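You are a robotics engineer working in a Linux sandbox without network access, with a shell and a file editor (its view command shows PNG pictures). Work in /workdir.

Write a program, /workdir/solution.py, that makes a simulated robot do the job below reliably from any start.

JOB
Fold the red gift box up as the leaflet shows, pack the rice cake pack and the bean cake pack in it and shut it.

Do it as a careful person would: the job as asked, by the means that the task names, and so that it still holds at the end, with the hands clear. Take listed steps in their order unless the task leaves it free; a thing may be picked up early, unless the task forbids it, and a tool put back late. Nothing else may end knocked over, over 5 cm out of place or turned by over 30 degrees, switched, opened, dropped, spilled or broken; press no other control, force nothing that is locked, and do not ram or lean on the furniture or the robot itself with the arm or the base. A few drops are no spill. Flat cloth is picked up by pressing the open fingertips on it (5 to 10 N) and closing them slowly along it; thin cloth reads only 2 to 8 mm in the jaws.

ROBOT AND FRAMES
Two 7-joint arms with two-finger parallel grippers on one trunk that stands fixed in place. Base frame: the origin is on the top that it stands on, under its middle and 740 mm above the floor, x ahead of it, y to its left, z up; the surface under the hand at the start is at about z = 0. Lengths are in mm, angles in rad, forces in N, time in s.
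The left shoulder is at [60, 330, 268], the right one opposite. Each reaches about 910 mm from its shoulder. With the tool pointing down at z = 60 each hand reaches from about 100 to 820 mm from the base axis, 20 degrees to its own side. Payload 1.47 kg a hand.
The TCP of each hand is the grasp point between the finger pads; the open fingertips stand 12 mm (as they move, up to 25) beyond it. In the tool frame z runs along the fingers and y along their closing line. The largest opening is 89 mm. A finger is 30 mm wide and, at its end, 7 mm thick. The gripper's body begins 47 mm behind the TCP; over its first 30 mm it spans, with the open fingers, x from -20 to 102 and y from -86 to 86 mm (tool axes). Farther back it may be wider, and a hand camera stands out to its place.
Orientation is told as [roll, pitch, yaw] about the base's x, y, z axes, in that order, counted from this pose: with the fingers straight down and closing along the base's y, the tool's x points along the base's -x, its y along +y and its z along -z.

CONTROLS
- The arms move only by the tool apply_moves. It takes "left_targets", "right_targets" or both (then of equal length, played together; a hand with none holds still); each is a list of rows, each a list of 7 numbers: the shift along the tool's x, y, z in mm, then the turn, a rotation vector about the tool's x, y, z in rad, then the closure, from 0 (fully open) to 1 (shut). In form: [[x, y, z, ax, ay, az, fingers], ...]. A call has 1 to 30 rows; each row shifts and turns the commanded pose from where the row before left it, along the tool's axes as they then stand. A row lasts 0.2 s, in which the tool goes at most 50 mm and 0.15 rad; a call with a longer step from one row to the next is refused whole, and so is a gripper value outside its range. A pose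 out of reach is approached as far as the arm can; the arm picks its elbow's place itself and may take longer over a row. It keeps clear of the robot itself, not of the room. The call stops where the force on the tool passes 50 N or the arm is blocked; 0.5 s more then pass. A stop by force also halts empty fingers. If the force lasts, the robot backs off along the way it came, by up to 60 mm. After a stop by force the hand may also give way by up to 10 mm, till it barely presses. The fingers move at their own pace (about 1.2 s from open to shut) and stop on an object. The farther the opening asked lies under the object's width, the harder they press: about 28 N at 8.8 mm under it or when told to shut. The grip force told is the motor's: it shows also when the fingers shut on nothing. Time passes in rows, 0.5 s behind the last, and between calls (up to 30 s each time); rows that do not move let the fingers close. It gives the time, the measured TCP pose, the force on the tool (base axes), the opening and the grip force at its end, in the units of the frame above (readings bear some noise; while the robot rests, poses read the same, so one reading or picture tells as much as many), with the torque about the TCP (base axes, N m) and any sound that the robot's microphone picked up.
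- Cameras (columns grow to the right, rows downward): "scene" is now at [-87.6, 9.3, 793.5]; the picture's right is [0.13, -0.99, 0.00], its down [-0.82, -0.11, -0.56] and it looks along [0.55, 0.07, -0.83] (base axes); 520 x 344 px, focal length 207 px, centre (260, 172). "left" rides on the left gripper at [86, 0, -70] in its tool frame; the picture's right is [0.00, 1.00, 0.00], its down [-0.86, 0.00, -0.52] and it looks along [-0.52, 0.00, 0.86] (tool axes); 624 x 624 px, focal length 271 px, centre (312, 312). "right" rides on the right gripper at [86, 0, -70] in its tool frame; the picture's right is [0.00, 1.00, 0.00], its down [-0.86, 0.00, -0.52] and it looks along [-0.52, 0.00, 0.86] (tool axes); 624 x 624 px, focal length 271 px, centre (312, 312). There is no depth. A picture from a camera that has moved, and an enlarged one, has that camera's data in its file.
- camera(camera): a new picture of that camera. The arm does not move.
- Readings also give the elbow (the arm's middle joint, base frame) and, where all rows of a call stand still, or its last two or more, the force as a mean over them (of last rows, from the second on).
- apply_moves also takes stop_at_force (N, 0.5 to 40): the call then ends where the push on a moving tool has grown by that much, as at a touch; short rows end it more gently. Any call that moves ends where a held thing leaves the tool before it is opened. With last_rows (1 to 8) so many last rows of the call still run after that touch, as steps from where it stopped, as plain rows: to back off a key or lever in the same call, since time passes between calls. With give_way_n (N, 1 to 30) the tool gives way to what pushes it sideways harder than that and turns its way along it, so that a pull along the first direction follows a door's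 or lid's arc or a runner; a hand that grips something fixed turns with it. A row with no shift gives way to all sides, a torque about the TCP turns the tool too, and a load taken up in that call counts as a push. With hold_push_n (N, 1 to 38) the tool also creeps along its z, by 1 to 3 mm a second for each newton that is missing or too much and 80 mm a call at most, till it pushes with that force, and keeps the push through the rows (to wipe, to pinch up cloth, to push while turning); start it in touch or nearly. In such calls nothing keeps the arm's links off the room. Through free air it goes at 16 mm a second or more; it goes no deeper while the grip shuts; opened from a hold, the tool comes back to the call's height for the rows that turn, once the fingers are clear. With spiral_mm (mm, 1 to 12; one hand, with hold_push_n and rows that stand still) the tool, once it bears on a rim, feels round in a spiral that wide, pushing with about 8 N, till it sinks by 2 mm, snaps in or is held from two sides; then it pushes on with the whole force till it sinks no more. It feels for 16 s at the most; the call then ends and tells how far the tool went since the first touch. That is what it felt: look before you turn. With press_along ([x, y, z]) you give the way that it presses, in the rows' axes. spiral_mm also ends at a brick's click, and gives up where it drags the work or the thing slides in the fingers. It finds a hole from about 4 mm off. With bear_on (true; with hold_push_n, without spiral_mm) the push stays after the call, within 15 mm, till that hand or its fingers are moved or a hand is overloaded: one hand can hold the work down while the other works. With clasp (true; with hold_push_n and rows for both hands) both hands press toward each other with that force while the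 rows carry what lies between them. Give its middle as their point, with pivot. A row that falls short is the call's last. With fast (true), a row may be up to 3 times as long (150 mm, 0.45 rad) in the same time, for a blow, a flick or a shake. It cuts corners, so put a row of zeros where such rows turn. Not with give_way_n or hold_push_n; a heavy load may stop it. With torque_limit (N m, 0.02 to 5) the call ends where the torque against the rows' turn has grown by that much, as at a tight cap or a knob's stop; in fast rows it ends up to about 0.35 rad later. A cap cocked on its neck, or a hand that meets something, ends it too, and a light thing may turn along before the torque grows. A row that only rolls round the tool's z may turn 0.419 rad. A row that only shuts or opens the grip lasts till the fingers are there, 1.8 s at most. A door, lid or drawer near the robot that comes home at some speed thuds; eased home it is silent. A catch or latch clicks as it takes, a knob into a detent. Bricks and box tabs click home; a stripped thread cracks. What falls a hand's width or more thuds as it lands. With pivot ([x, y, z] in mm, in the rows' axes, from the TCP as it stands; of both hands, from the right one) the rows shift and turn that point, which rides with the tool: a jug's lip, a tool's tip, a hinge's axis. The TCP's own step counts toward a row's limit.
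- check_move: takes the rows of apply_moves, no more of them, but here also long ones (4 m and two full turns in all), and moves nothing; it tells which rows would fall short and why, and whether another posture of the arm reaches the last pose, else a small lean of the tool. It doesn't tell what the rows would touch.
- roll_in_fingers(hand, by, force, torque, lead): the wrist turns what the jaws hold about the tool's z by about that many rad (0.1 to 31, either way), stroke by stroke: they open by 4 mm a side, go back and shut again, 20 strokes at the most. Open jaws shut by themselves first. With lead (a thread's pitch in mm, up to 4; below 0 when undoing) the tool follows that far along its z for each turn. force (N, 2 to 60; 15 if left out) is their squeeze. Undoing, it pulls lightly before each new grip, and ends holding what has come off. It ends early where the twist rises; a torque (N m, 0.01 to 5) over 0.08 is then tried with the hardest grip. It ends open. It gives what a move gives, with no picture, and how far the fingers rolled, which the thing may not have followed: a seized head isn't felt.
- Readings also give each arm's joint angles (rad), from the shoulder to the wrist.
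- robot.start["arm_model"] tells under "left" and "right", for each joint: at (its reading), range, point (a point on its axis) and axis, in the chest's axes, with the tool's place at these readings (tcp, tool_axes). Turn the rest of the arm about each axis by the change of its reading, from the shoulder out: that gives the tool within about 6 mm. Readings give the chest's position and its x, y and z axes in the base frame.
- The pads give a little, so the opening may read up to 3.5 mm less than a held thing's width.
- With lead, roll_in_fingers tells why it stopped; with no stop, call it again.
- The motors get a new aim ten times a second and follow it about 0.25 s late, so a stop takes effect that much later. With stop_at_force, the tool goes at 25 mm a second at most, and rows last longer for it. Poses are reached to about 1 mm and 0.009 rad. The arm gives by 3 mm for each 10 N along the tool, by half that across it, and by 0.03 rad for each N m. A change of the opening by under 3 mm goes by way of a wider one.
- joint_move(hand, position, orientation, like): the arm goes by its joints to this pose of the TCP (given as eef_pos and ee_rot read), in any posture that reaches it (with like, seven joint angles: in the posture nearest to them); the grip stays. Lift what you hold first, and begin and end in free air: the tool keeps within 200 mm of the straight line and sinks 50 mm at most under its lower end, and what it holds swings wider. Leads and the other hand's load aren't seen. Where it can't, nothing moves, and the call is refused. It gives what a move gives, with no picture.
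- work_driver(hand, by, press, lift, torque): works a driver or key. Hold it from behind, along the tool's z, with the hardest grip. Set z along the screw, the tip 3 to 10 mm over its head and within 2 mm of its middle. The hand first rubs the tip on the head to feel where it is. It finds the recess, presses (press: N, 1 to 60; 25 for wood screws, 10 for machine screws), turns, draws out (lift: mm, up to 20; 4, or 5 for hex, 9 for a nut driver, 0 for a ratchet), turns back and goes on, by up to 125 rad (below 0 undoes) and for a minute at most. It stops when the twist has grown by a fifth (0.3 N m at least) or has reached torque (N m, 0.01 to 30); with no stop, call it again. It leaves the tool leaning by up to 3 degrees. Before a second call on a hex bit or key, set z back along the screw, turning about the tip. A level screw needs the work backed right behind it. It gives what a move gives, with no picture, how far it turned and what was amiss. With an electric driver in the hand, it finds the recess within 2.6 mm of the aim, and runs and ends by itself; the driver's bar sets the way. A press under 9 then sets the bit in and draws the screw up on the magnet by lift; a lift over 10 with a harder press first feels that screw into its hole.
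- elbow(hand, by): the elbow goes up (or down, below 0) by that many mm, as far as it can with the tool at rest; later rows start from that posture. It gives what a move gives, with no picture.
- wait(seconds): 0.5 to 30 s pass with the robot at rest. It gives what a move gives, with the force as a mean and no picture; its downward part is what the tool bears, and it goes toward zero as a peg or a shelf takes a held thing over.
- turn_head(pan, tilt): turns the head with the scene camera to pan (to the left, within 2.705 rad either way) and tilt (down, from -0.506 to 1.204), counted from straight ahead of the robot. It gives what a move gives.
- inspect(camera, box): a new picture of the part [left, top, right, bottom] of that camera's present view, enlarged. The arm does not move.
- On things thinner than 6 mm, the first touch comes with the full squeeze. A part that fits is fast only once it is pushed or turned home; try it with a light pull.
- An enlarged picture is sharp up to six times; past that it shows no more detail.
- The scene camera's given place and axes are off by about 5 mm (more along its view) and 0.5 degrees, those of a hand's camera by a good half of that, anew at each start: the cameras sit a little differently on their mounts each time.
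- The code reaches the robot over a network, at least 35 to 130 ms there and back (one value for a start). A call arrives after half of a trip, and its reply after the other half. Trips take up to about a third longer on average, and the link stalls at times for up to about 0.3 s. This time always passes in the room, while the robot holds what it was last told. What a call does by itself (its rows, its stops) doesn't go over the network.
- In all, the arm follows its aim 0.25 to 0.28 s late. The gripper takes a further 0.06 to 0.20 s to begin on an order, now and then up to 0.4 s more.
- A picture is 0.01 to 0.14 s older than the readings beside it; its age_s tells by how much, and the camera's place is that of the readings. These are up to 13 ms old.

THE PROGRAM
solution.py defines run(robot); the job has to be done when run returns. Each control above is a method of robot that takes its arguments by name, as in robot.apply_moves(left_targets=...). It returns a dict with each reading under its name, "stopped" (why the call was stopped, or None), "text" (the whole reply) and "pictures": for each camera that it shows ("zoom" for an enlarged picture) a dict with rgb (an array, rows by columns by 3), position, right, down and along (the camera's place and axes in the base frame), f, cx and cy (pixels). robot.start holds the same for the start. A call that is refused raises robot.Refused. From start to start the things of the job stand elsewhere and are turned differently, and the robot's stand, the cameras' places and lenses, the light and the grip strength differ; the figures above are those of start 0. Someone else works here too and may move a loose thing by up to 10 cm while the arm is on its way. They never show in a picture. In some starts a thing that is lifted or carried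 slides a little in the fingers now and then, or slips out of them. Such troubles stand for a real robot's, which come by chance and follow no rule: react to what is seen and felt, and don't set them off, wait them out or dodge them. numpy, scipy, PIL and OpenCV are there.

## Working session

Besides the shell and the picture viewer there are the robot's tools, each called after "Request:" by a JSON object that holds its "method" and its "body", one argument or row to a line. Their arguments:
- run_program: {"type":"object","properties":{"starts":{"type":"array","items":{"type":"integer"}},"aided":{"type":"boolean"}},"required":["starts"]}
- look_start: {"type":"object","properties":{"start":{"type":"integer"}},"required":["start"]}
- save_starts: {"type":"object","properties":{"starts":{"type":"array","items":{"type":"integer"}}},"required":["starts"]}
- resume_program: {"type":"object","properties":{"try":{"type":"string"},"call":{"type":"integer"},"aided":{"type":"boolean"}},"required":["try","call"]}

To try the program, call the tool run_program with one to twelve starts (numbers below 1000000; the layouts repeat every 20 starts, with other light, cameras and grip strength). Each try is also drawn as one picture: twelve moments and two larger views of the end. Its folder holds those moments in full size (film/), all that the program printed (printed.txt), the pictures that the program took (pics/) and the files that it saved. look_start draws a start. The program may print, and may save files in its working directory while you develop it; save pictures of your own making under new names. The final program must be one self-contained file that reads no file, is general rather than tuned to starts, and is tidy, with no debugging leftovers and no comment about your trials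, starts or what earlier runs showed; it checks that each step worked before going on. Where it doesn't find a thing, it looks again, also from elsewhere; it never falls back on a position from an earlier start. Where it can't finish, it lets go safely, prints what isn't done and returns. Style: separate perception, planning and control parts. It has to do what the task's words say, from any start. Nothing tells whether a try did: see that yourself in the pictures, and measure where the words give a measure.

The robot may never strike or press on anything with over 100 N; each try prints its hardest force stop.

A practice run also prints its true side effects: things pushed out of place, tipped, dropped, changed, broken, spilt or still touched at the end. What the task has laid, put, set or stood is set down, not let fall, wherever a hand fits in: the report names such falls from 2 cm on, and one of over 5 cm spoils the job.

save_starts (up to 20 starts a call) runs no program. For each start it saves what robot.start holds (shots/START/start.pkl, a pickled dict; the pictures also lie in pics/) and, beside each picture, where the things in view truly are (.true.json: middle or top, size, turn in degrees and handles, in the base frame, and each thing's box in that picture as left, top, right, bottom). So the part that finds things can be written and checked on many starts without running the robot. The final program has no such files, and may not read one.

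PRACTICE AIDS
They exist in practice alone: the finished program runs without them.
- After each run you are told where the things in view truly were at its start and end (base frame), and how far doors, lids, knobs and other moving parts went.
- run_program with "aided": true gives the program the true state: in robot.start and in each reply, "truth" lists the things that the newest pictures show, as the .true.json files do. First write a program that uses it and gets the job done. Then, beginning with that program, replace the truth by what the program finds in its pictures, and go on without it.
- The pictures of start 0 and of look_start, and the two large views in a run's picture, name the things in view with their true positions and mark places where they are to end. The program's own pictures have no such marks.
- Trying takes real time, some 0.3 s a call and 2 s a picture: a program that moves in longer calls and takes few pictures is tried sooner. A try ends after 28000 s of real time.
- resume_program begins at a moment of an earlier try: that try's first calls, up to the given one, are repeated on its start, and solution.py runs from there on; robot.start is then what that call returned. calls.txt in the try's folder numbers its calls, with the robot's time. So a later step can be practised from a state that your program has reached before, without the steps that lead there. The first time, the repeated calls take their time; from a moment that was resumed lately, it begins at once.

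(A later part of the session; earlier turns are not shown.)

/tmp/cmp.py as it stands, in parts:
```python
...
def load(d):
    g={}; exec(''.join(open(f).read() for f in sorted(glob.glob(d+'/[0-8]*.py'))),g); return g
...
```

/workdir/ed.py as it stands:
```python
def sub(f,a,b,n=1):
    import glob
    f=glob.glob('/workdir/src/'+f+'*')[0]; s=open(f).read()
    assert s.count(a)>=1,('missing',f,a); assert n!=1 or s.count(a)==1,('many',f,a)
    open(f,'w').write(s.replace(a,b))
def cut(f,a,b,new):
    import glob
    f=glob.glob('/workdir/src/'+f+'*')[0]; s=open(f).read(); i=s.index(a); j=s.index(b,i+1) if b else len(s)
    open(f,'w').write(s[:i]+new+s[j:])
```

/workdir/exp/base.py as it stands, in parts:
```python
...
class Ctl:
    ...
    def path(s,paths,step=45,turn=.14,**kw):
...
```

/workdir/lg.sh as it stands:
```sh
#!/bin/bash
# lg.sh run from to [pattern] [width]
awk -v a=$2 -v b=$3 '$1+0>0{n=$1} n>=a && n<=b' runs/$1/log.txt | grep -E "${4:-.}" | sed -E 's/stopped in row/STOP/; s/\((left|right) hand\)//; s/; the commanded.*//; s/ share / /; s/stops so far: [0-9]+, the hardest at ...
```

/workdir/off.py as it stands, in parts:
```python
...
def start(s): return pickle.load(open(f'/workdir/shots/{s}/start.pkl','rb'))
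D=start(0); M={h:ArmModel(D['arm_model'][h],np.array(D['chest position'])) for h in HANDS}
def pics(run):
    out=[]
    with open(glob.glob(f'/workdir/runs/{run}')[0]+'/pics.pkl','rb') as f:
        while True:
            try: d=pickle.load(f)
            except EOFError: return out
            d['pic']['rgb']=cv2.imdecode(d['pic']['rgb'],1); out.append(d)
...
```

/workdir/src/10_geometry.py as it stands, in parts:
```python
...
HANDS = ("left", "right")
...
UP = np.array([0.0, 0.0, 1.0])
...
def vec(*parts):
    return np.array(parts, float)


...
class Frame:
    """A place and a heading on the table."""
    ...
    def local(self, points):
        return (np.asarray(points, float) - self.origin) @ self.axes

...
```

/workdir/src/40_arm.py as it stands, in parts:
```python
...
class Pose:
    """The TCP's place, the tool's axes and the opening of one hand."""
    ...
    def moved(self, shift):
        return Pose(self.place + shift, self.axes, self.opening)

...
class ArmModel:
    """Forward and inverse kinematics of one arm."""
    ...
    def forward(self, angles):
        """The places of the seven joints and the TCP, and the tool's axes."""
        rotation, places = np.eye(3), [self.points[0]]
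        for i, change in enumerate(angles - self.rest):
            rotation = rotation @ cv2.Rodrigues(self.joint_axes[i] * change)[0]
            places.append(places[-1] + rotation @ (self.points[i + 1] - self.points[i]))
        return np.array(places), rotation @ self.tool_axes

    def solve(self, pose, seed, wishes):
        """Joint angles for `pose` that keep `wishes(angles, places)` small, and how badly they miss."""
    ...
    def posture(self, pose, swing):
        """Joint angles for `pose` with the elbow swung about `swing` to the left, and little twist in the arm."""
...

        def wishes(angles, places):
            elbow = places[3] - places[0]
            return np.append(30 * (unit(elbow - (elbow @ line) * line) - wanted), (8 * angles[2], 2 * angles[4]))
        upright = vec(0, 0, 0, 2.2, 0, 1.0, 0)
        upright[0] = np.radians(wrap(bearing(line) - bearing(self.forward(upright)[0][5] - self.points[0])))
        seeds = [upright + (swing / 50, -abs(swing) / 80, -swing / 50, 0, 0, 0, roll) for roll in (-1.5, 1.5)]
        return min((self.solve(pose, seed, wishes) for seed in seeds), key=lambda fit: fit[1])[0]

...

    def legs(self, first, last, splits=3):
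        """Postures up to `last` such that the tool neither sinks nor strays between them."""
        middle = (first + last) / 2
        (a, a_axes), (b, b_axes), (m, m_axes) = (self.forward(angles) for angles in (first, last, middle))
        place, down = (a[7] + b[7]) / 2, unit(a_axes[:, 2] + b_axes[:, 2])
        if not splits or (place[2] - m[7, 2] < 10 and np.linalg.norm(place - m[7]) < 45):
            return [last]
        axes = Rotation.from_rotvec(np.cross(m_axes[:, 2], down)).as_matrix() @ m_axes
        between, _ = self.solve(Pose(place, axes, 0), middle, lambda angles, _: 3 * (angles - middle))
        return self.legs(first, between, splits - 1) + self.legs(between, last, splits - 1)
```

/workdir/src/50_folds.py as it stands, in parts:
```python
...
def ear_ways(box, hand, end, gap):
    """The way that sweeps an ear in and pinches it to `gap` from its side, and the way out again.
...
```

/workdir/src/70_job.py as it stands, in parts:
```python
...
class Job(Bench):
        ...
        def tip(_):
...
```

Request:
{"method": "resume_program", "body": {
  "try": "065_start159",
  "call": 219,
  "aided": true
}}

```text
start 159: the program ran to its end; ended at 270 s after 6 calls; force stops 1, the hardest at 79 N; side effects: none; picture: runs/067_start159/film.png
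truly, at the start (base frame, mm): red gift box middle [472.0, 247.0, 2.0], turned 92.0 degrees; rice cake pack middle [767.0, 24.0, 17.0], turned 154.0 degrees; red gift box inside top [470.0, 247.0, 3.0], turned 92.0 degrees; bean cake pack middle [722.0, -66.0, 17.0], turned 154.0 degrees; red gift box right back ear middle [378.0, 362.0, 2.0], turned to 0.0 degrees (shut 90.0, open 0.0); red gift box back wall middle [377.0, 245.0, 2.0], turned to -0.0 degrees (shut 90.0, open 0.0); red gift box right side middle [469.0, 365.0, 2.0], turned to -0.0 degrees (shut 90.0, open 0.0); red gift box right lid wing middle [282.0, 346.0, 2.0], turned to 0.0 degrees (shut 90.0, open 0.0); red gift box lid middle [288.0, 242.0, 2.0], turned to -0.0 degrees (shut 90.0, open 0.0); red gift box right front ear middle [559.0, 367.0, 2.0], turned to -0.0 degrees (shut 90.0, open 0.0); red gift box front wall middle [567.0, 250.0, 2.0], turned to -0.0 degrees (shut 90.0, open 0.0); red gift box left back ear middle [385.0, 128.0, 2.0], turned to 0.0 degrees (shut 90.0, open 0.0); red gift box left side middle [475.0, 130.0, 2.0], turned to -0.0 degrees (shut 90.0, open 0.0); red gift box wall top middle [600.0, 251.0, 2.0], turned to 0.0 degrees (shut 90.0, open 0.0); red gift box left lid wing middle [288.0, 138.0, 2.0], turned to 0.0 degrees (shut 90.0, open 0.0); red gift box inner wall middle [634.0, 252.0, 2.0], turned to 0.0 degrees (shut 90.0, open 0.0)
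truly, at the end (base frame, mm): red gift box middle [389.0, 212.0, 2.0], turned 97.0 degrees; red gift box inside top [387.0, 212.0, 3.0], turned 97.0 degrees; red gift box right back ear middle [287.0, 301.0, 28.0], turned to -0.7 degrees (shut 90.0, open 0.0); red gift box left side middle [401.0, 119.0, 31.0], turned to 77.2 degrees (shut 90.0, open 0.0); red gift box left back ear middle [336.0, 140.0, 38.0], turned to 88.1 degrees (shut 90.0, open 0.0); red gift box left front ear middle [459.0, 155.0, 38.0], turned to 87.3 degrees (shut 90.0, open 0.0); red gift box right side middle [377.0, 312.0, 29.0], turned to 62.6 degrees (shut 90.0, open 0.0); red gift box right lid wing middle [190.0, 292.0, 2.0], turned to 0.1 degrees (shut 90.0, open 0.0); red gift box right front ear middle [440.0, 293.0, 42.0], turned to 89.5 degrees (shut 90.0, open 0.0); red gift box back wall middle [295.0, 200.0, 2.0], turned to 0.3 degrees (shut 90.0, open 0.0); red gift box front wall middle [483.0, 223.0, 2.0], turned to 0.0 degrees (shut 90.0, open 0.0); red gift box wall top middle [517.0, 228.0, 2.0], turned to 0.0 degrees (shut 90.0, open 0.0); red gift box lid middle [206.0, 189.0, 2.0], turned to -0.4 degrees (shut 90.0, open 0.0); red gift box inner wall middle [550.0, 232.0, 2.0], turned to 0.0 degrees (shut 90.0, open 0.0); leaflet middle [366.0, -73.0, 133.0], turned -173.0 degrees; red gift box left lid wing middle [216.0, 86.0, 2.0], turned to 0.2 degrees (shut 90.0, open 0.0)
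truly, parts that move: red gift box right back ear turns from 90 (shut) to 0 (open) degrees: 0 at the start, -4.3 to 0.2 on the way, -0.7 at the end; red gift box back wall turns from 90 (shut) to 0 (open) degrees: -0 at the start, -0 to 0.3 on the way, 0.3 at the end; red gift box right side turns from 90 (shut) to 0 (open) degrees: -0 at the start, -0 to 136.9 on the way, 62.6 at the end; red gift box right lid wing turns from 90 (shut) to 0 (open) degrees: 0 at the start, 0 to 0.1 on the way, 0.1 at the end; red gift box lid turns from 90 (shut) to 0 (open) degrees: -0 at the start, -0.4 to -0 on the way, -0.4 at the end; red gift box right front ear turns from 90 (shut) to 0 (open) degrees: -0 at the start, -4.3 to 159.6 on the way, 89.5 at the end; red gift box front wall turns from 90 (shut) to 0 (open) degrees: -0 at the start, -0 to -0 on the way, 0 at the end; red gift box left back ear turns from 90 (shut) to 0 (open) degrees: 0 at the start, -3.1 to 157 on the way, 88.1 at the end
off [ 0.8 -0.2 67. ] [ 38.8 -37.4 -51.2 160.8 -15.9  66.   15. ]
FAILED 6 4: after the stop); the commanded pose is now the measured one
```

```bash
cd /workdir && cut -c1-330 runs/067_start159/log.txt; ls runs/067_start159/film
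```

```text
1 camera scene sR=77 feR=87 beR=88 beL=-1 sL=70 feL=90 box=386,216,2,y7,t0 rice=767,24,17,y154,t0 bean=722,-66,17,y154,t0
4 264 body L 266,327,64 w0 F0,0,0 o0 e24 sL=62 box=389,212,2,y7,t0 stops so far: 1, the hardest at 79 N stopped in row 2 (left hand): the force on the tool passed its limit at 79 N (the readings are from after the stop); the commanded pose is now the measured one
TROUBLE a move was cut short: stopped in row 2 (left hand): the force on the tool passed its limit at 79 N (the readings are from after the stop); the commanded pose is now the measured one
FAILED a move was cut short: stopped in row 2 (left hand): the force on the tool passed its limit at 79 N (the readings are from after the stop); the commanded pose is now the measured one
5 267 rise L 266,327,153 w0 F-1,0,0 o0 e33 sL=63 stops so far: 1, the hardest at 79 N
6 270 rise R 393,162,153 w0 F-1,0,0 o0 e8  stops so far: 1, the hardest at 79 N
00_0s.png
01_19s.png
02_37s.png
03_60s.png
04_79s.png
05_97s.png
06_118s.png
07_139s.png
08_166s.png
09_206s.png
10_242s.png
11_270s.png
```

View /workdir/runs/067_start159/film.png

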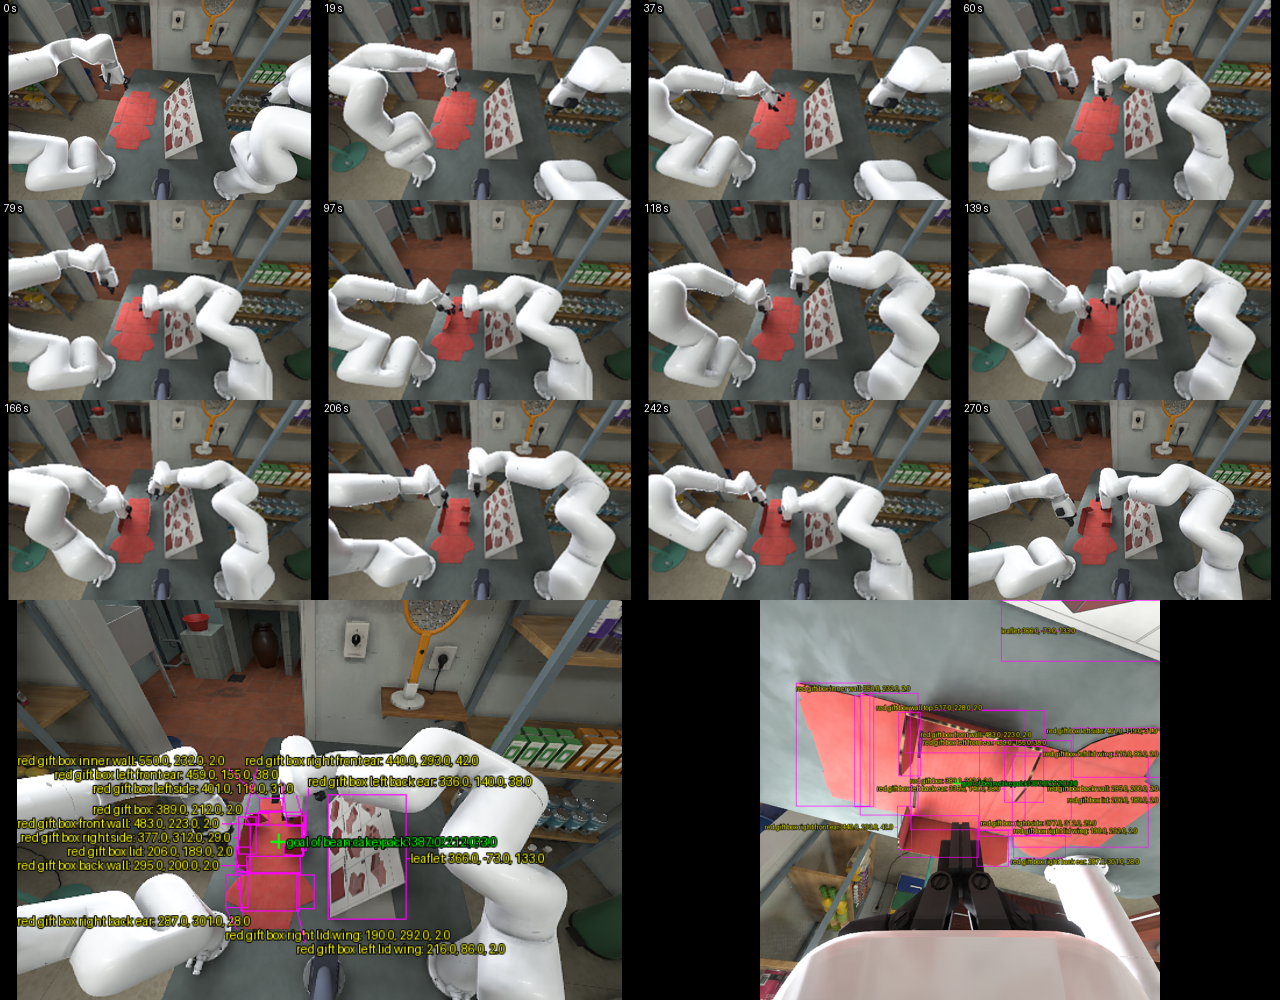

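```bash
cd /workdir && ./lg.sh 066_start159 203 216 . 150; ./lg.sh 066_start179 198 212 . 130 | grep -E "sL="; for r in runs/062_* runs/064_start99 runs/066*; do python3 - $r <<'E'
import sys,re
r=sys.argv[1]; st={}; out=[]; prev=''; step=None
for l in open(r+'/log.txt'):
    if l.startswith('STEP'):
        step=int(l.split()[1])
        if step==3: out.append('end %s/%s'%(st.get('sL'),st.get('sR')))
    f=l.split()
    if step==2 and len(f)>3 and f[2]=='sweep_in' and prev!='sweep_in':
        out.append('%s %s'%(f[3],st.get('s'+f[3])))
    for k,v in re.findall(r'(\w+)=(-?\d+)\b',l): st[k]=v
    if len(f)>3 and f[0].isdigit() and f[1].isdigit(): prev=f[2]
print(r,out)
E
done; cat src/36_eyes.py | sed -n 1,93p
```

```text
203 250 joint_move L 478,353,123 w0 F0,1,0 o18 e0 
204 251 joint_move L 488,351,110 w0 F0,0,0 o19 e31 
LOOK err 1.5,0.2,0.6  0.58 
208 253 sweep_in L 488,351,41 w0 F0,0,0 o20 e30 
209 259 sweep_in L 413,301,43 w17 F-2,3,1 o18 e19 sL=88 feL=161 box=386,216,2,y7,t0
210 261 sweep_in L 413,301,43 w17 F-2,3,1 o19 e19 
211 263 sweep_in L 469,300,35 w50 F1,0,1 o18 e28 sL=78 feL=90
212 264 sweep_in L 467,311,112 w50 F-1,0,1 o19 e30 
LOOK err 1.4,-0.4,-0.3 left front ear 89/90 0.63 
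216 268 joint_move L 442,313,111 w50 F0,0,0 o18 e-7 sL=73
205 261 sweep_in L 406,297,43 w18 F-2,1,0 o19 e20 sL=87 feL=160
207 266 sweep_in L 462,297,35 w49 F-1,0,0 o19 e30 sL=78 feL=90
runs/062_start54 ['R 77', 'R 77', 'L 79', 'L 78', 'end 78/77']
runs/062_start59 ['R 78', 'R 78', 'L 78', 'L 74', 'end 76/78']
runs/062_start60 ['R 78', 'R 78', 'L 78', 'L 78', 'end 77/78']
runs/062_start62 ['R 78', 'R 76', 'L 79', 'L 78', 'end 79/79']
runs/062_start63 ['R 78', 'R 77', 'L 79', 'L 77', 'end 79/78']
runs/062_start64 ['R 78', 'R 77', 'L 78', 'L 75', 'end 77/78']
runs/062_start65 ['R 78', 'R 77', 'L 79', 'L 78', 'end 78/78']
runs/062_start67 ['R 78', 'R 77', 'L 79', 'L 78', 'end 77/79']
runs/062_start69 ['R 78', 'R 78', 'L 79', 'L 78', 'end 78/79']
runs/062_start70 ['R 78', 'R 77', 'L 79', 'L 78', 'end 77/77']
runs/062_start77 ['R 78', 'R 78', 'L 79', 'L 78', 'end 77/78']
runs/062_start78 ['R 79', 'R 77', 'L 79', 'L 76', 'end 77/78']
runs/064_start99 ['R 78', 'R 77', 'L 79', 'L 75', 'end 77/77']
runs/066_start159 ['R 78', 'R 77', 'L 78', 'L 73']
runs/066_start179 ['R 79', 'R 78', 'L 78', 'L 78']
# ======================================================================================
# Perception: looking
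# ======================================================================================

NEARBY, FARTHER = 112, 240


class Eyes:
    """Takes the pictures, and knows how the cameras sit on their mounts."""

    def __init__(self, robot):
        self.robot, self.scene = robot, None
        self.errors = {camera: np.zeros(6) for camera in CAMERAS}
        self.unsure = {"scene": 1.0, "left": 0.6, "right": 0.6}

    def take(self, camera):
        return Picture(camera, self.robot.camera(camera=camera)["pictures"][camera], self.errors[camera])

    def close_up(self, points, margin):
        """An enlarged scene picture of these points and `margin` round them."""
        self.scene.correct(self.errors["scene"])
        size = np.array(self.scene.red.shape[::-1])
        margins = np.c_[rectangle(vec(margin, margin)), np.zeros(4)]
        pixels = self.scene.pixels((points[:, None] + margins).reshape(-1, 3))
        low = np.clip(pixels.min(axis=0), 0, size - 60)
        high = np.clip(pixels.max(axis=0), low + 50, size)
        zoom = self.robot.inspect(camera="scene", box=[int(bound) for bound in (*low, *high)])["pictures"]["zoom"]
        return Picture("scene", zoom, self.errors["scene"])

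    def glances(self):
        """Scene pictures: first as the head stands, then with it turned."""
        for pan in (None, 0.2, -0.3, 0.6):
            if pan is not None:
                self.robot.turn_head(pan=pan, tilt=0.95)
            self.scene = self.take("scene")
            yield self.scene

    def find_blank(self):
        """The flat box, from a view that shows the other things too."""
        for scene in self.glances():
            box = search_box([scene], Frame(380, 100, 0), FLAT, (260, 340), 72)
            close = [self.close_up(Shape(box, FLAT).points, 20)]
            box = fit_box(close, self.errors, dict.fromkeys(CAMERAS, 0.01), box, FLAT, {})[0]
            if share_seen(close, box, FLAT, 4) > 0.4 and see_room(scene, box):
                return box
        raise Unfinished("the flat box, the leaflet and the board were not all found")

    def find_room(self, blank):
        """The other things, from the view in which the flat box was found at `blank`."""
        self.scene.correct(self.errors["scene"])
        room = see_room(self.scene, blank)
        if not room:
            raise Unfinished("the leaflet and the board were not found")
        return room

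    def calibrate(self, pictures, box):
        """Learns the mounts from pictures of the flat box. False if they do not all show it in one place."""
        box, _, errors = fit_box(pictures, self.errors, self.unsure, box, FLAT, {}, (20, 12, 8, 5, 3, 3))
        for picture in pictures:
            picture.correct(errors[picture.camera])
        if min(share_seen([picture], box, FLAT) for picture in pictures) < 0.45:
            return False
        self.errors = errors
        self.unsure.update({picture.camera: 0.1 for picture in pictures})
        return True

    def find_box(self, box, folds, changed=(), reach=NEARBY):
        """The box's place, within `reach` of where it was, and the angles of the changed panels; or None."""
        pictures = [self.close_up(Shape(box, folds).points, 25 + 0.9 * (reach - NEARBY)), *map(self.take, HANDS)]
        loose = {name: 15 if name in changed else 3 if abs(angle) > 5 else 0.5 for name, angle in folds.items()}
        found = search_box(pictures, box, folds, reach, reach / 4)
        fits = [(fit_box(pictures, self.errors, self.unsure, place, guess, loose)[:2], guess is folds)
                for place in ([box] if box.is_near(found, 7, 3) else [box, found])
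                for guess in (likely_folds(pictures, place, folds, changed) if changed else [folds])]
        box, seen = max(fits, key=lambda fit: merit(pictures, *fit[0]) + 10 * fit[1])[0]
        if share_seen(pictures, box, seen) < 0.33:
            return None
        return box, {**folds, **{name: seen[name] for name in changed}}

    def find_board(self, near):
        """The board, near where it was, or None."""
        board, sure = see_board(self.close_up(near.origin[None], 230), near, 108)
        return board if sure > 0.45 else None

    def find_pack(self, name, near, reach, bottom, hand=None):
        """A pack within `reach` of `near`, or None. bottom(pack): the height of what it would lie on."""
        picture = self.take(hand) if hand else self.close_up(near.origin[None], reach + 40)
        pack, sure = see_pack(picture, name, near, reach, bottom(near))
        if bottom(pack) != bottom(near):
            pack, sure = see_pack(picture, name, pack, 32, bottom(pack))
        return pack if sure > 0.12 else None
```

```bash
cd /workdir && cat src/32_seebox.py; cat src/50_folds.py
```

```text
# ======================================================================================
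# Perception: the box
# ======================================================================================

class Blank:
    """A map of the flat blank's panels, and points along their borders."""

    def __init__(self):
        self.map = np.full((1280, 2080), -1, np.int16)
        for number, panel in enumerate(PANELS.values()):
            cv2.fillPoly(self.map, [self.cells(panel.outline)], number)
        borders = [border(panel.outline, 6) for panel in PANELS.values()]
        self.panel = np.concatenate([np.full(len(points), number) for number, (points, _) in enumerate(borders)])
        self.points, self.outward = (np.concatenate(parts) for parts in zip(*borders))
        self.points += CARD / 2 * UP
        self.cut = self.panel_at(self.points + self.outward) < 0

    def cells(self, points):
        return np.int32(np.clip(np.round(4 * (points[:, :2] + (310, 160))), 0, (2079, 1279)))

    def panel_at(self, points):
        column, row = self.cells(points).T
        return self.map[row, column]


BLANK = Blank()


class Shape:
    """The box in the room, with its panels at these folds."""

    def __init__(self, box, folds):
        placed = placements(folds)
        self.axes = box.axes @ np.array([placed[name][0] for name in PANELS])
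        self.origins = box.world([placed[name][1] for name in PANELS])
        self.points = self.origins[BLANK.panel] + np.einsum("nij,nj->ni", self.axes[BLANK.panel], BLANK.points)

    def first_hit(self, eye, points):
        """At which share of the way from the eye to each border point another panel is met."""
        nearest = np.full(len(points), np.inf)
        for number, (axes, origin) in enumerate(zip(self.axes, self.origins)):
            start, ways = (eye - origin) @ axes, (points - eye) @ axes
            for face in (0, CARD):
                share = (face - start[2]) / (ways[:, 2] + 1e-9)
                met = (BLANK.panel_at(start + share[:, None] * ways) == number) & (BLANK.panel != number) & (share > 0)
                nearest[met] = np.minimum(nearest, share)[met]
        return nearest


class Edges:
    """The borders of a shape that a picture should show: as the end of the red, or as a pale cut within it."""

    def __init__(self, picture, shape):
        points, axes = shape.points, shape.axes[BLANK.panel]
        outward, normal = np.einsum("nij,nj->ni", axes, BLANK.outward), axes[:, :, 2]
        across = picture.across(points, np.cross(outward, normal), outward)
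        view = picture.eye - points
        face_end = CARD / 2 * np.sum(normal * across, axis=1) * np.sign(np.sum(normal * view, axis=1))
        within = np.isfinite(shape.first_hit(picture.eye, points + 4.5 * across))
        pixels = picture.pixels(points)
        in_picture = np.all((pixels > 0) & (pixels < picture.red.shape[::-1]), axis=1)
        in_sight = shape.first_hit(picture.eye, points + 2.2 * np.where(BLANK.cut[:, None], 0, across)) > 1
        shown = in_picture & in_sight & (~within | BLANK.cut & (face_end < -0.8))
        self.picture, self.shown = picture, np.flatnonzero(shown)
        self.points, self.across, self.within = points[shown], across[shown], within[shown]
        self.offset = np.where(within, 0, np.where(BLANK.cut, face_end, CARD / 2))[shown]
        # Points that fall together in the picture share one vote.
        apart = 2 * (1 - unit(view[shown]) @ unit(view[shown]).T) * np.sum(view[shown] ** 2, axis=1)
        self.weight = 1.5 / np.exp(-apart / 5.0 ** 2).sum(axis=0)

    def match(self, reach):
        """How far from each point, within `reach`, the picture shows its edge, and how clearly (0 to 1)."""
        shifts = np.arange(-reach - 4, reach + 4.1, 0.5)
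        profiles = self.points[:, None] + (self.offset[:, None] + shifts)[..., None] * self.across[:, None]
        red = self.picture.sample(self.picture.red, profiles)
        step = (red[:, 4:-12] - red[:, 12:-4]) * ramp(red[:, 2:-14], 0.15, 0.3) / 0.3
        line = (np.minimum(red[:, :-16], red[:, 16:]) - red[:, 8:-8]) / 0.12
        clear = np.nan_to_num(np.where(self.within[:, None], line, step))
        shifts = shifts[8:-8]
        peak = np.argmax(np.tanh(clear) * (1 - 0.5 * (shifts / reach) ** 2), axis=1)
        near = np.maximum(clear, 0) * (np.abs(shifts - shifts[peak][:, None]) < 2.6)
        top = np.maximum(near - 0.7 * near.max(axis=1, keepdims=True), 0) + 1e-9
        return top @ shifts / top.sum(axis=1), ramp(near.max(axis=1), 0.3, 0.8)


def agreement(pictures, box, folds, reach=2.0):
    """How many border points the pictures show where they should be, and how many they should show."""
    shape, found, due = Shape(box, folds), 0.0, 1e-9
    for edges in (Edges(picture, shape) for picture in pictures):
        if len(edges.points):
            shift, clear = edges.match(reach + 1)
            found, due = found + edges.weight @ (clear * np.exp(-(shift / reach) ** 2)), due + edges.weight.sum()
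    return found, due


def fit_edges(pictures, apply, doubt, reaches):
    """Fits corrections to the pictures' edges. apply(corrections) gives the shape; doubt: their likely size."""
    values = np.zeros(len(doubt))
    for reach in reaches:
        shape, matches = apply(values * doubt), []
        for edges in (Edges(picture, shape) for picture in pictures):
            if len(edges.points):
                shift, clear = edges.match(reach)
                seen = edges.picture.pixels(edges.points + shift[:, None] * edges.across)
                per_mm = edges.picture.pixels(edges.points + (shift[:, None] + 1) * edges.across) - seen
                scale = unit(per_mm) / np.hypot(0.7, 0.7 * np.linalg.norm(per_mm, axis=1))[:, None]
                matches.append((edges, seen, scale, clear * edges.weight))
        if not matches:
            break

        def misses(trial):
            points = apply(trial * doubt).points
            return np.concatenate([np.sum((edges.picture.pixels(points[edges.shown]) - seen) * scale, axis=1)
                                   for edges, seen, scale, _ in matches])
        miss, trust = misses(values), np.concatenate([match[3] for match in matches])
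        slopes = np.array([misses(values + 0.001 * change) - miss for change in np.eye(len(doubt))]).T / 0.001
        change = np.zeros(len(doubt))
        for width in np.geomspace(reach / 2, reach / 6, 8):
            weighted = slopes.T * trust / (1 + ((miss + slopes @ change) / width) ** 2)
            change = -np.linalg.solve(weighted @ slopes + np.eye(len(doubt)), weighted @ miss + values)
        values = values + change
    return values * doubt


def fit_box(pictures, errors, unsure, box, folds, loose, reaches=(12, 8, 5, 3, 3)):
    """The box's place, its folds and the errors of the cameras' mounts that suit the pictures.

    unsure: the share of the usual error that is still unknown of each mount. loose: by how much each fold may be off.
    """
    def state(values):
        return (box.shifted(*values[:3]), {**folds, **{name: folds[name] + by for name, by in zip(loose, values[21:])}},
                {camera: errors[camera] + by for camera, by in zip(CAMERAS, values[3:21].reshape(3, 6))})

    def apply(values):
        *shape, mounts = state(values)
        for picture in pictures:
            picture.correct(mounts[picture.camera])
        return Shape(*shape)
    doubt = np.concatenate([(10, 10, 5), *[unsure[camera] * MOUNT_ERROR for camera in CAMERAS], list(loose.values())])
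    values = fit_edges(pictures, apply, doubt, reaches)
    apply(0 * values)
    return state(values)


def search_box(pictures, box, folds, reach, swing):
    """Where a red shape like the box's stands out best, within `reach` and `swing` of it."""
    shape, templates = Shape(box, folds), []
    for edges in (Edges(picture, shape) for picture in pictures):
        points, across = edges.points[~edges.within][::3], edges.across[~edges.within][::3]
        depth = np.resize((5, 10, 16), len(points))[:, None]
        if len(points):
            templates.append((edges.picture, ramp(edges.picture.red, 0.1, 0.4),
                              box.local(points - depth * across), box.local(points + depth * across)))

    def score(place):
        return sum(contrast(picture, red, place, inner, outer) for picture, red, inner, outer in templates)
    return search(score, box, reach, swing, (16, 6))[0] if templates else box


def likely_folds(pictures, box, folds, names):
    """The folds as expected, and those other angles of the named panels that the pictures bear out best."""
    angles = {1: np.linspace(0, 168, 22), 2: np.linspace(0, 90, 10), 3: np.linspace(0, 90, 5)}[len(names)]
    guesses = [{**folds, **dict(zip(names, choice))} for choice in itertools.product(angles, repeat=len(names))]
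    return [folds] + sorted(guesses, key=lambda guess: -merit(pictures, box, guess, 6))[:2]


def share_seen(pictures, box, folds, reach=2.0):
    """The share of the box's borders that the pictures bear out."""
    return np.divide(*agreement(pictures, box, folds, reach))


def merit(pictures, box, folds, reach=2.0):
    """Compares shapes: borders that are seen count for one, those that are missing against it."""
    found, due = agreement(pictures, box, folds, reach)
    return found - 0.3 * due


# ======================================================================================
# Planning: the folds
# ======================================================================================

class Hold:
    """Where the left hand's shut fingers hold the box down; the right hand does it in the mirror."""

    def __init__(self, point, camera, lean, push, swing):
        self.point, self.camera, self.lean, self.push, self.swing = vec(*point), camera, vec(*lean), vec(*push), swing

    def pose(self, box, hand):
        side = SIGN[hand]
        point = self.point * (1, side, 1)
        pose = hand_pose(box, point, off_wrist_stop(hand, box, point, side * self.camera), 0, self.lean * (1, side))
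        return pose.moved(np.abs(pose.axes[2, :2]) @ (13, 4) * UP)


ON_FLOOR = Hold((0, 50, CARD), 75, (0, 10), push=(0, 0, -19), swing=15)
ON_LID = Hold((-174, 18, CARD), 80, (0, 22), push=(0, 0, -21), swing=55)
ON_RIM = Hold((70.5, 48, 53), 0, (30, 10), push=(-3, 0, -20), swing=50)


def off_wrist_stop(hand, box, point, camera, margin=14.0):
    """The camera's bearing, kept from pointing at the arm's own shoulder: the wrist's range ends there."""
    off = wrap(camera + box.yaw - bearing(SHOULDERS[hand] - box.world(point)))
    return camera - off + np.copysign(max(abs(off), margin), off)


def dragging(thing, top, camera, opening, lean=0.0):
    """The open fingertips on the top of a thing, the hand leaning to its left."""
    return hand_pose(thing, (0, 0, top + 13 * sin(lean)), camera, opening, (0, lean))


def dragging_blank(box, start):
    """The left hand near the blank's middle, or farther out if the arm would fold too tightly at `start`."""
    cramped = max(0.0, 300 - np.linalg.norm((start.origin - SHOULDERS["left"])[:2]))
    return dragging(box.shifted(min(50.0, 2 * cramped - 20), -30), CARD, -90, 84, 25)


def gripping_side(box, hand, u=0.0, camera=0.0, tilt=0.0, splay=0.0):
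    """The fingers round a side of the tray, which is tipped back by `tilt`; they hold it leaning out by `splay`."""
    edge = folded_point("floor", {"floor": tilt}, (u + 0.6 * tilt, SIGN[hand] * (HALF_WIDTH + 24 * sin(splay)), WALL))
    return hand_pose(box, edge - (36 - tilt / 5) * UP, camera, 0, (0, SIGN[hand] * splay))


def at_edge(box, panel, camera, opening, gap, z):
    """The outer finger's pad, `gap` beyond the free edge of a panel that lies flat."""
    tip = panel.hinge * (1, 1, 0) + (panel.length + gap) * panel.out + z * UP
    return hand_pose(box, tip, camera, opening, 5 * panel.out, panel.out)


def pushing_panel(box, panel, camera, angle):
    """The outer finger's pad against a panel that is folded by `angle`."""
    depth, opening, lean = (np.interp(angle, (20, 60, 120, 170), values)
                            for values in ((17, 11, 11, 11), (55, 55, 27, 27), (5, 5, 20, 28)))
    tip = panel.outside(angle, panel.length) - depth * UP if angle < 90 else panel.outside(angle, panel.length - depth)
    return hand_pose(box, tip, camera, opening, lean * panel.out, panel.out)


def ear_ways(box, hand, end, gap):
    """The way that sweeps an ear in and pinches it to `gap` from its side, and the way out again.

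    end: 1 for the front ear, -1 for the back ear. The ear is pushed low, or its side would give instead.
    """
    side = SIGN[hand]

    def at(beyond, inside, opening=0.0, z=18.0, lean=12.0):
        tip = (end * (EAR_HINGE + beyond + 15), side * (HALF_WIDTH - inside), z)
        off_shoulder = 20 * np.clip(beyond / 40, 0, 1) if (hand, end) == ("left", -1) else 0
        return hand_pose(box, tip, 0, opening, (off_shoulder, side * lean), pad=-side * V)
    return ([at(40, -32), at(40, 12), at(27, 31), at(10, 40), at(10, 41, 25), at(10, 42, 50), at(8, 42, 50),
             at(-28, 38, 46), at(-40, 29, 36, lean=8), at(-40, 24, 26, lean=3), at(-40, gap, gap + 2, lean=3)],
            [at(-38, 29, 36, lean=8), at(-28, 38, 46), at(14, 42, 50), at(14, 30, 50, z=95)])


def inner_wall(wall=0.0, v=-10.0):
    """The inner wall and the wall top as one panel, at the end of a front wall that is folded by `wall`."""
    panel = Panel("front wall", (129, v), (1, 0), [(189.8, 0)])
    panel.hinge = folded_point("front wall", {"front wall": wall}, panel.hinge)
    return panel


def across_corner(box, corner, slant, opening, lean):
    """The fingers turned by `slant` from the front wall. corner: that of the inner pad which is nearest to it."""
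    across = heading(slant)
    return hand_pose(box, corner + 15 * heading(slant + 90), slant + 90, opening, lean * across, pad=-across)


def raising_strokes(box, is_rolled):
    """The poses and the pace of each stroke that raises the front wall: by its far edge, unless that is rolled in."""
    def pushing(wall, bend):
        panel, angle = inner_wall(wall, 42 * wall / 90), wall + bend
        tip = panel.outside(angle, WALL) - 12 * UP if angle < 90 else panel.outside(angle, WALL - 12)
        return across_corner(box, tip + 24 * U, 45, 82 * wall / 90, 22)

    def behind(wall, above=0):
        return across_corner(box, (25 + WALL * cos(wall), 24, 19 + WALL * sin(wall) + above), 45, 82, 22)
    if is_rolled:
        return [([behind(38, 70)], {}), ([behind(38), *map(behind, steps(38, 90, 7.5))], {"stride": 12})]
    return [([pushing(0, 15).moved(100 * UP), pushing(0, 15).moved(box.axes @ (6 * U))], {"stride": 20}),
            ([pushing(0, bend) for bend in steps(15, 50, 7)], {}),
            ([pushing(wall, 50) for wall in steps(0, 90, 7.5)], {}),
            ([across_corner(box, corner, 45, 82, 22) for corner in [(28, 43, 96), (25, 42, 82)]], {"stride": 8})]


def rolling_strokes(box):
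    """The poses and the pace of each stroke that rolls the inner wall over the ears and pinches it to them.

    The fingers first stand across the left corner, so that the outer one keeps the left side upright.
    They end near the free edge, where they have the leverage for tabs that scrape.
    """
    def pinching(angle, radius, slant=0.0, lean=0.0):
        corner = vec(60, 36, 66) + radius * vec(cos(angle), 0, sin(angle))
        to_corner = vec(HALF_LENGTH + CARD / 2, 87.5, 0) - corner
        span = min(to_corner @ heading(slant), (to_corner[0] + 30 * sin(slant)) / cos(slant)) - 0.5
        return across_corner(box, corner, slant, span / cos(lean), lean)
    over_corner = [(160, 40.5, 22), (177, 38.5, 18), (192, 38, 12), (203, 37.5, 6), (211, 37, 0)]
    down_inside = [(205, 45), (203, 53), (215, 51.5), (228, 50), (240, 48.5), (250, 47), (259, 45), (267, 43)]
    return [
        *[([pinching(angle, radius, 45, lean)], {"stride": 8, "twist": 0.07}) for angle, radius, lean in over_corner],
        ([pinching(211, 36, slant) for slant in (37, 29, 21, 14, 7, 0)], {}),
        *[([pinching(angle, radius)], {"stride": 4}) for angle, radius in down_inside],
    ]


def on_wall_top(box, z):
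    """The shut fingers over the right end of the wall top."""
    return hand_pose(box, (56, -68, z), 180, 0, (0, -8))


def tipping_tray(box, angle, gap=0.0):
    """The shut fingers against the front wall of the tray, tipped back by `angle`."""
    pose = hand_pose(box, folded_point("floor", {"floor": angle}, (HALF_LENGTH + 8.5 + gap, 30, 44)), 90, 0, (25, 5))
    return pose.moved(4 * pose.axes[:, 2])


def laying_tray(box, angle):
    """The shut fingers on the left side's top edge of the tray, tipped back by `angle`."""
    return hand_pose(box, folded_point("floor", {"floor": angle}, (30, HALF_WIDTH, 64)), 90)


# The angles of the lid and of the flap that lead the flap's edge in behind the front wall.
LID_GUIDES = [(48, 40), (50, 80), (52, 104), (55, 119), (63, 119), (68, 115), (73, 110)]


def on_lid(wall, lid, along):
    """The point of the lid's outer face at `along` from its crease, when the back wall and the lid are folded so."""
    return folded_point("lid", {"back wall": wall, "lid": lid}, (PANELS["lid"].hinge[0] - along, -32, 0))


def straddling_lid(box, lid, flap):
    """One finger on the lid and the other on the flap, when they are folded by these angles."""
    folds = {"back wall": 90, "lid": lid, "flap": flap}
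    rear = on_lid(90, lid, 66)
    chord = folded_point("flap", folds, (PANELS["flap"].hinge[0] - 33, -32, 0)) - rear
    return hand_pose(box, rear, 90, np.linalg.norm(chord), (-bearing(chord[::2]), 0), pad=-U)


def pushing_lid(box, wall, lid, along, lean, camera):
    """The shut fingers behind the lid: with their tips on it, or with their side on its edge while it leans back."""
    if wall + lid + lean > 95:
        point, normal = on_lid(wall, lid, along), -vec(sin(wall + lid), 0, cos(wall + lid))
    else:
        point = on_lid(wall, lid, PANELS["lid"].length) + 18 * vec(sin(lean), 0, -cos(lean))
        normal = -vec(cos(lean), 0, sin(lean))
    return touch_pose(box, point, normal, camera, (-lean, 0))


def lid_strokes(box, wall, lid):
    """The poses and the pace of each stroke that shuts the box, whose back wall and lid stand at these angles.

    The shut fingers push the lid over from behind, near its crease if that is bent already. Then they
    open: one goes on pushing the lid, the other bends the flap in behind the front wall.
    """
    if lid < 20:
        raising = [(wall - 13, 0, 100, 15), (max(wall, 45), 0, 100, 15), (70, 2, 100, 15), (88, 6, 100, 20)]
    else:
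        raising = [(wall - 13, lid, 20, 20), (70, lid, 20, 20), (90, lid, 20, 20), (90, lid, 60, 25)]
    keys = [(*key, 180) for key in raising] + [(90, max(lid, 30), 100, 30, 150), (90, 50, 102, 40, 90)]
    pushes = [pushing_lid(box, *key) for key in between(keys)]
    return [
        ([pushes[0].moved(box.axes @ (-15 * U))], {}),
        *[(pushes[first:first + 4], {}) for first in range(0, len(pushes), 4)],
        ([pushes[-1].opened(78)], {}),
        ([straddling_lid(box, *key) for key in between(LID_GUIDES)], {}),
        ([straddling_lid(box, *key) for key in [(74, 80), (75, 40), (77, 0)]], {"stride": 6}),
        *seating_strokes(box),
    ]


def seating_strokes(box):
    """The poses and the pace of each stroke that presses the lid home, once the flap is in."""
    return [([straddling_lid(box, angle, -15)], {"stride": 4}) for angle in (82, 87, 91)]
```

```bash
cd /workdir && export OMP_NUM_THREADS=1 OPENBLAS_NUM_THREADS=1 && head -20 off.py && cat > /tmp/t.py <<'E'
import sys; sys.path.insert(0,'/workdir')
from off import *
import pickle
m=ArmModel(pickle.load(open('/workdir/shots/0/start.pkl','rb'))['arm_model']['left'],vec(0,0,268))
box=Frame(386,216,7)
up=ear_ways(box,'left',1,16)[1][-1]
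h0=ear_ways(box,'left',1,16)[0][0].moved(67*UP)
a0=m.posture(h0,35); a=m.solve(up,a0,lambda an,_:3*(an-a0))[0]
h=ear_ways(box,'left',-1,16)[0][0].moved(67*UP)
b=m.posture(h,35)
print(np.degrees(a).round(),np.degrees(b).round())
L=[a]+m.legs(a,b)
for p,q in zip(L,L[1:]):
    T=[]
    for s in np.linspace(0,1,9):
        P,A=m.forward(p+s*(q-p)); T.append(box.local(Pose(P[7],A,50).tip()))
    T=np.array(T); print(np.degrees(q).round(), 'v',T[:,1].round(),'z',T[:,2].round())
E
python3 /tmp/t.py
```

```text
import glob,pickle,numpy as np
exec(''.join(open(f).read() for f in sorted(glob.glob('/workdir/src/[0-8]*.py'))))
np.set_printoptions(suppress=True,linewidth=200,precision=2)
def start(s): return pickle.load(open(f'/workdir/shots/{s}/start.pkl','rb'))
D=start(0); M={h:ArmModel(D['arm_model'][h],np.array(D['chest position'])) for h in HANDS}
def pics(run):
    out=[]
    with open(glob.glob(f'/workdir/runs/{run}')[0]+'/pics.pkl','rb') as f:
        while True:
            try: d=pickle.load(f)
            except EOFError: return out
            d['pic']['rgb']=cv2.imdecode(d['pic']['rgb'],1); out.append(d)
def mont(ims,cols,w,out='v/m.png'):
    ims=[cv2.resize(i,None,fx=w/i.shape[1],fy=w/i.shape[1],interpolation=cv2.INTER_AREA if w<i.shape[1] else cv2.INTER_CUBIC) for i in ims]
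    rows=[ims[i:i+cols] for i in range(0,len(ims),cols)]
    rows=[np.hstack([np.pad(i,((0,max(j.shape[0] for j in r)-i.shape[0]),(0,0),(0,0))) for i in r]) for r in rows]
    cv2.imwrite(out,np.vstack([np.pad(r,((0,0),(0,cols*w-r.shape[1]),(0,0))) for r in rows])[:,:,::-1])
TN={n:'red gift box '+(n.replace('left','#').replace('right','left').replace('#','right').replace('wing','lid wing').replace('flap','lid flap')) for n in PANELS if n!='floor'}
def true_box(T):
    b=T['red gift box']; f={n:T[t]['now'] if t in T else 0. for n,t in TN.items()}; f['floor']=float(b['tilt']); f['back wall']-=b['tilt']
[ 85. -33. -87. 140. -31.  45.  28.] [ 41. -40. -53. 161. -18.  67.  17.]
[ 41. -40. -53. 161. -18.  67.  17.] v [ 81.  87.  92.  97. 102. 107. 111. 115. 119.] z [90. 89. 89. 89. 89. 89. 89. 88. 87.]
```

```bash
cd /workdir && export OMP_NUM_THREADS=1 OPENBLAS_NUM_THREADS=1 && sed -i 's/^a0=m.posture(h0,35);/a0=m.posture(h0,35); a0[:3]=a0[0]-np.pi,-a0[1],a0[2]+np.pi;/' /tmp/t.py && python3 /tmp/t.py
```

```text
[-95.  33.  93. 140. -31.  45.  28.] [ 41. -40. -53. 161. -18.  67.  17.]
[-61.  -9.  59. 143.  26.  47. -12.] v [81. 79. 81. 83. 86. 89. 90. 89. 86.] z [90. 71. 59. 52. 50. 52. 60. 72. 89.]
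[-48. -10.  44. 145.  24.  50.  -9.] v [86. 86. 87. 88. 89. 89. 90. 90. 91.] z [89. 89. 89. 89. 89. 89. 89. 89. 89.]
[-18. -13.  13. 151.  17.  54.  -0.] v [ 91.  93.  94.  96.  97.  98.  99. 100. 100.] z [89. 89. 89. 89. 89. 89. 89. 88. 88.]
[ 41. -40. -53. 161. -18.  67.  17.] v [100. 112. 120. 126. 130. 131. 129. 125. 119.] z [ 88.  98. 106. 111. 113. 112. 107.  98.  87.]
```

```bash
cd /workdir && export OMP_NUM_THREADS=1 OPENBLAS_NUM_THREADS=1 && python3 - <<'E'
from ed import *
sub('40','def legs(self, first, last, splits=3):','def legs(self, first, last, splits=5):')
sub('40','''        between, _ = self.solve(Pose(place, axes, 0), middle, lambda angles, _: 3 * (angles - middle))
        return self.legs(first, between, splits - 1) + self.legs(between, last, splits - 1)''',
'''
        def wishes(angles, places):
            # What still sinks after some splits takes the upper arm through upright: the tool swings out instead.
            level = vec(500 * (angles[1] - middle[1]), 5 * (places[7, 2] - place[2]))
            return np.append(3 * (angles - middle), level * (splits <= 2))
        halfway, _ = self.solve(Pose(place, axes, 0), middle, wishes)
        return self.legs(first, halfway, splits - 1) + self.legs(halfway, last, splits - 1)''')
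E
python3 /tmp/t.py; cat > /tmp/t2.py <<'E'
import sys; sys.path.insert(0,'/workdir')
from off import *
import pickle,re
old={}; exec(''.join(open(f).read() for f in sorted(glob.glob('/workdir/old/src_065/[0-4]*.py'))),old)
MO={h:old['ArmModel'](D['arm_model'][h],np.array(D['chest position'])) for h in HANDS}
def sink(m,L):
    T=np.array([m.forward(p+s*(q-p))[0][7] for p,q in zip(L,L[1:]) for s in np.linspace(0,1,9)])
    return min(T[0,2],T[-1,2])-T[:,2].min()
for run in sys.argv[1:]:
    R=[]
    with open(f'/workdir/runs/{run}/pics.pkl','rb') as f:
        while True:
            try: d=pickle.load(f)
            except EOFError: break
            if d['reading'] and (not R or R[-1][1]['time']!=d['reading']['time']): R.append((d['n'],d['reading'],d['stack']))
    tw=[(n,h[0],s[3:5],np.degrees(r[h+'_joint angles'])[1:3].round().tolist()) for n,r,s in R for h in HANDS if r[h+'_joint angles'][1]>0 and abs(r[h+'_joint angles'][2])>1.4]
    print(run,[(n,h,a) for n,h,s,a in tw])
E
python3 /tmp/t2.py $(cd runs; ls -d 062_* 066_*)
```

```text
[-95.  33.  93. 140. -31.  45.  28.] [ 41. -40. -53. 161. -18.  67.  17.]
[-109.   12.  106.  143.   -0.   42.    7.] v [81. 81. 82. 82. 82. 82. 82. 83. 83.] z [90. 93. 96. 98. 98. 98. 96. 93. 89.]
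[-167.    2.  164.  140.   16.   45.   -4.] v [83. 85. 87. 88. 89. 89. 88. 86. 84.] z [ 89.  97. 102. 104. 105. 103. 100.  95.  89.]
[-61.  -9.  59. 143.  26.  47. -12.] v [84. 82. 82. 83. 85. 88. 89. 89. 86.] z [89. 78. 69. 63. 60. 61. 66. 76. 89.]
[-48. -10.  44. 145.  24.  50.  -9.] v [86. 86. 87. 88. 89. 89. 90. 90. 91.] z [89. 89. 89. 89. 89. 89. 89. 89. 89.]
[-18. -13.  13. 151.  17.  54.  -0.] v [ 91.  93.  94.  96.  97.  98.  99. 100. 100.] z [89. 89. 89. 89. 89. 89. 89. 88. 88.]
[ 41. -40. -53. 161. -18.  67.  17.] v [100. 112. 120. 126. 130. 131. 129. 125. 119.] z [ 88.  98. 106. 111. 113. 112. 107.  98.  87.]
062_start54 [(160, 'l', [29.0, 83.0]), (202, 'l', [33.0, 89.0]), (210, 'l', [28.0, 83.0]), (218, 'l', [30.0, 106.0]), (472, 'l', [27.0, 82.0]), (480, 'l', [19.0, 93.0]), (525, 'l', [29.0, 83.0]), (564, 'l', [29.0, 84.0]), (679, 'l', [26.0, 81.0])]
062_start59 [(217, 'l', [30.0, 82.0]), (225, 'l', [28.0, 90.0])]
062_start60 []
062_start62 []
062_start63 []
062_start64 [(182, 'l', [30.0, 81.0]), (190, 'l', [28.0, 90.0]), (316, 'l', [9.0, -106.0]), (467, 'l', [30.0, 82.0]), (475, 'l', [28.0, 94.0]), (500, 'l', [30.0, 82.0]), (508, 'l', [28.0, 93.0])]
062_start65 []
062_start67 [(284, 'l', [12.0, -106.0])]
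062_start69 [(169, 'l', [28.0, 88.0]), (295, 'l', [8.0, -105.0])]
062_start70 []
062_start77 []
062_start78 [(163, 'l', [30.0, 83.0]), (171, 'l', [28.0, 91.0]), (289, 'l', [11.0, -104.0])]
066_start159 [(205, 'l', [31.0, 85.0]), (213, 'l', [29.0, 93.0])]
066_start179 [(13, 'l', [30.0, 84.0])]
```

```bash
cd /workdir && export OMP_NUM_THREADS=1 OPENBLAS_NUM_THREADS=1 && python3 - <<'E'
from ed import *
sub('40','level = vec(500 * (angles[1] - middle[1]), 5 * (places[7, 2] - place[2]))','level = np.append(500 * (angles - middle)[:3], 5 * (places[7, 2] - place[2]))')
E
python3 /tmp/t.py; cat > /tmp/t3.py <<'E'
import sys; sys.path.insert(0,'/workdir')
from off import *
import pickle,re
old={}; exec(''.join(open(f).read() for f in sorted(glob.glob('/workdir/old/src_065/[0-4]*.py'))),old)
MO={h:old['ArmModel'](D['arm_model'][h],np.array(D['chest position'])) for h in HANDS}
def sink(m,L):
    T=np.array([m.forward(p+s*(q-p))[0][7] for p,q in zip(L,L[1:]) for s in np.linspace(0,1,9)])
    d=T[-1]-T[0]; t=np.clip((T-T[0])@d/(d@d+1e-9),0,1)
    return round(min(T[0,2],T[-1,2])-T[:,2].min()), round(np.linalg.norm((T-T[0]-t[:,None]*d)[:,:2],axis=1).max()), len(L)-1
for run in sys.argv[1:]:
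    R=[]
    with open(f'/workdir/runs/{run}/pics.pkl','rb') as f:
        while True:
            try: d=pickle.load(f)
            except EOFError: break
            if d['reading'] and (not R or R[-1][1]['time']!=d['reading']['time']): R.append((d['n'],d['reading'],d['stack']))
    out=[]
    for (n,r,s),(n2,r2,s2) in zip(R,R[1:]):
        for h in HANDS:
            a,b=(np.array(x[h+'_joint angles']) for x in (r,r2))
            if abs(a-b).max()<.3: continue
            o,w=sink(M[h],[a]+MO[h].legs(a,b)),sink(M[h],[a]+M[h].legs(a,b))
            if o!=w or o[0]>12: out.append(f'{n}{h[0]} {o}>{w}'.replace(', ',','))
    print(run[9:],*out)
E
python3 /tmp/t3.py $(cd runs; ls -d 062_* 066_*)
```

```text
[-95.  33.  93. 140. -31.  45.  28.] [ 41. -40. -53. 161. -18.  67.  17.]
[-87.  23.  85. 135. -14.  46.  16.] v [81. 81. 81. 81. 81. 81. 81. 81. 81.] z [90. 88. 87. 87. 86. 87. 87. 88. 89.]
[-78.  12.  76. 134.   1.  47.   6.] v [81. 81. 81. 81. 82. 82. 82. 81. 81.] z [89. 88. 87. 86. 86. 86. 87. 88. 89.]
[-61.  -9.  59. 143.  26.  47. -12.] v [81. 82. 82. 83. 84. 85. 85. 86. 86.] z [89. 85. 82. 80. 80. 80. 82. 85. 89.]
[-48. -10.  44. 145.  24.  50.  -9.] v [86. 86. 87. 88. 89. 89. 90. 90. 91.] z [89. 89. 89. 89. 89. 89. 89. 89. 89.]
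[-18. -13.  13. 151.  17.  54.  -0.] v [ 91.  93.  94.  96.  97.  98.  99. 100. 100.] z [89. 89. 89. 89. 89. 89. 89. 88. 88.]
[ 41. -40. -53. 161. -18.  67.  17.] v [100. 112. 120. 126. 130. 131. 129. 125. 119.] z [ 88.  98. 106. 111. 113. 112. 107.  98.  87.]
54 218l (36,15,4)>(0,19,7) 319l (0,49,6)>(0,40,7) 461l (0,27,6)>(0,48,7) 480l (26,12,4)>(6,8,5) 514l (17,16,4)>(3,14,5) 525l (17,16,4)>(3,15,5) 552l (18,16,4)>(3,14,5)
59 6l (17,41,1)>(17,41,1) 199l (7,13,5)>(1,7,6) 225l (24,19,4)>(5,19,5)
60
62
63
64 167l (5,17,4)>(1,17,5) 190l (21,19,4)>(2,19,5) 308l (24,2,4)>(5,6,5) 316l (4,9,4)>(0,8,5)
65
67 276l (28,2,4)>(5,8,5) 284l (0,9,4)>(0,9,5)
69 145l (5,17,4)>(0,17,5) 169l (18,19,4)>(2,19,5) 287l (21,2,4)>(5,5,5) 295l (12,6,4)>(2,8,5)
70 150l (29,43,1)>(29,43,1)
77
78 147l (9,17,4)>(1,17,5) 171l (25,19,4)>(5,19,5) 281l (24,1,4)>(5,6,5) 289l (15,7,4)>(3,9,5)
159 7l (17,41,1)>(17,41,1) 187l (15,20,4)>(3,17,5) 213l (31,19,4)>(4,19,6)
179 6l (12,16,4)>(2,16,5)
```

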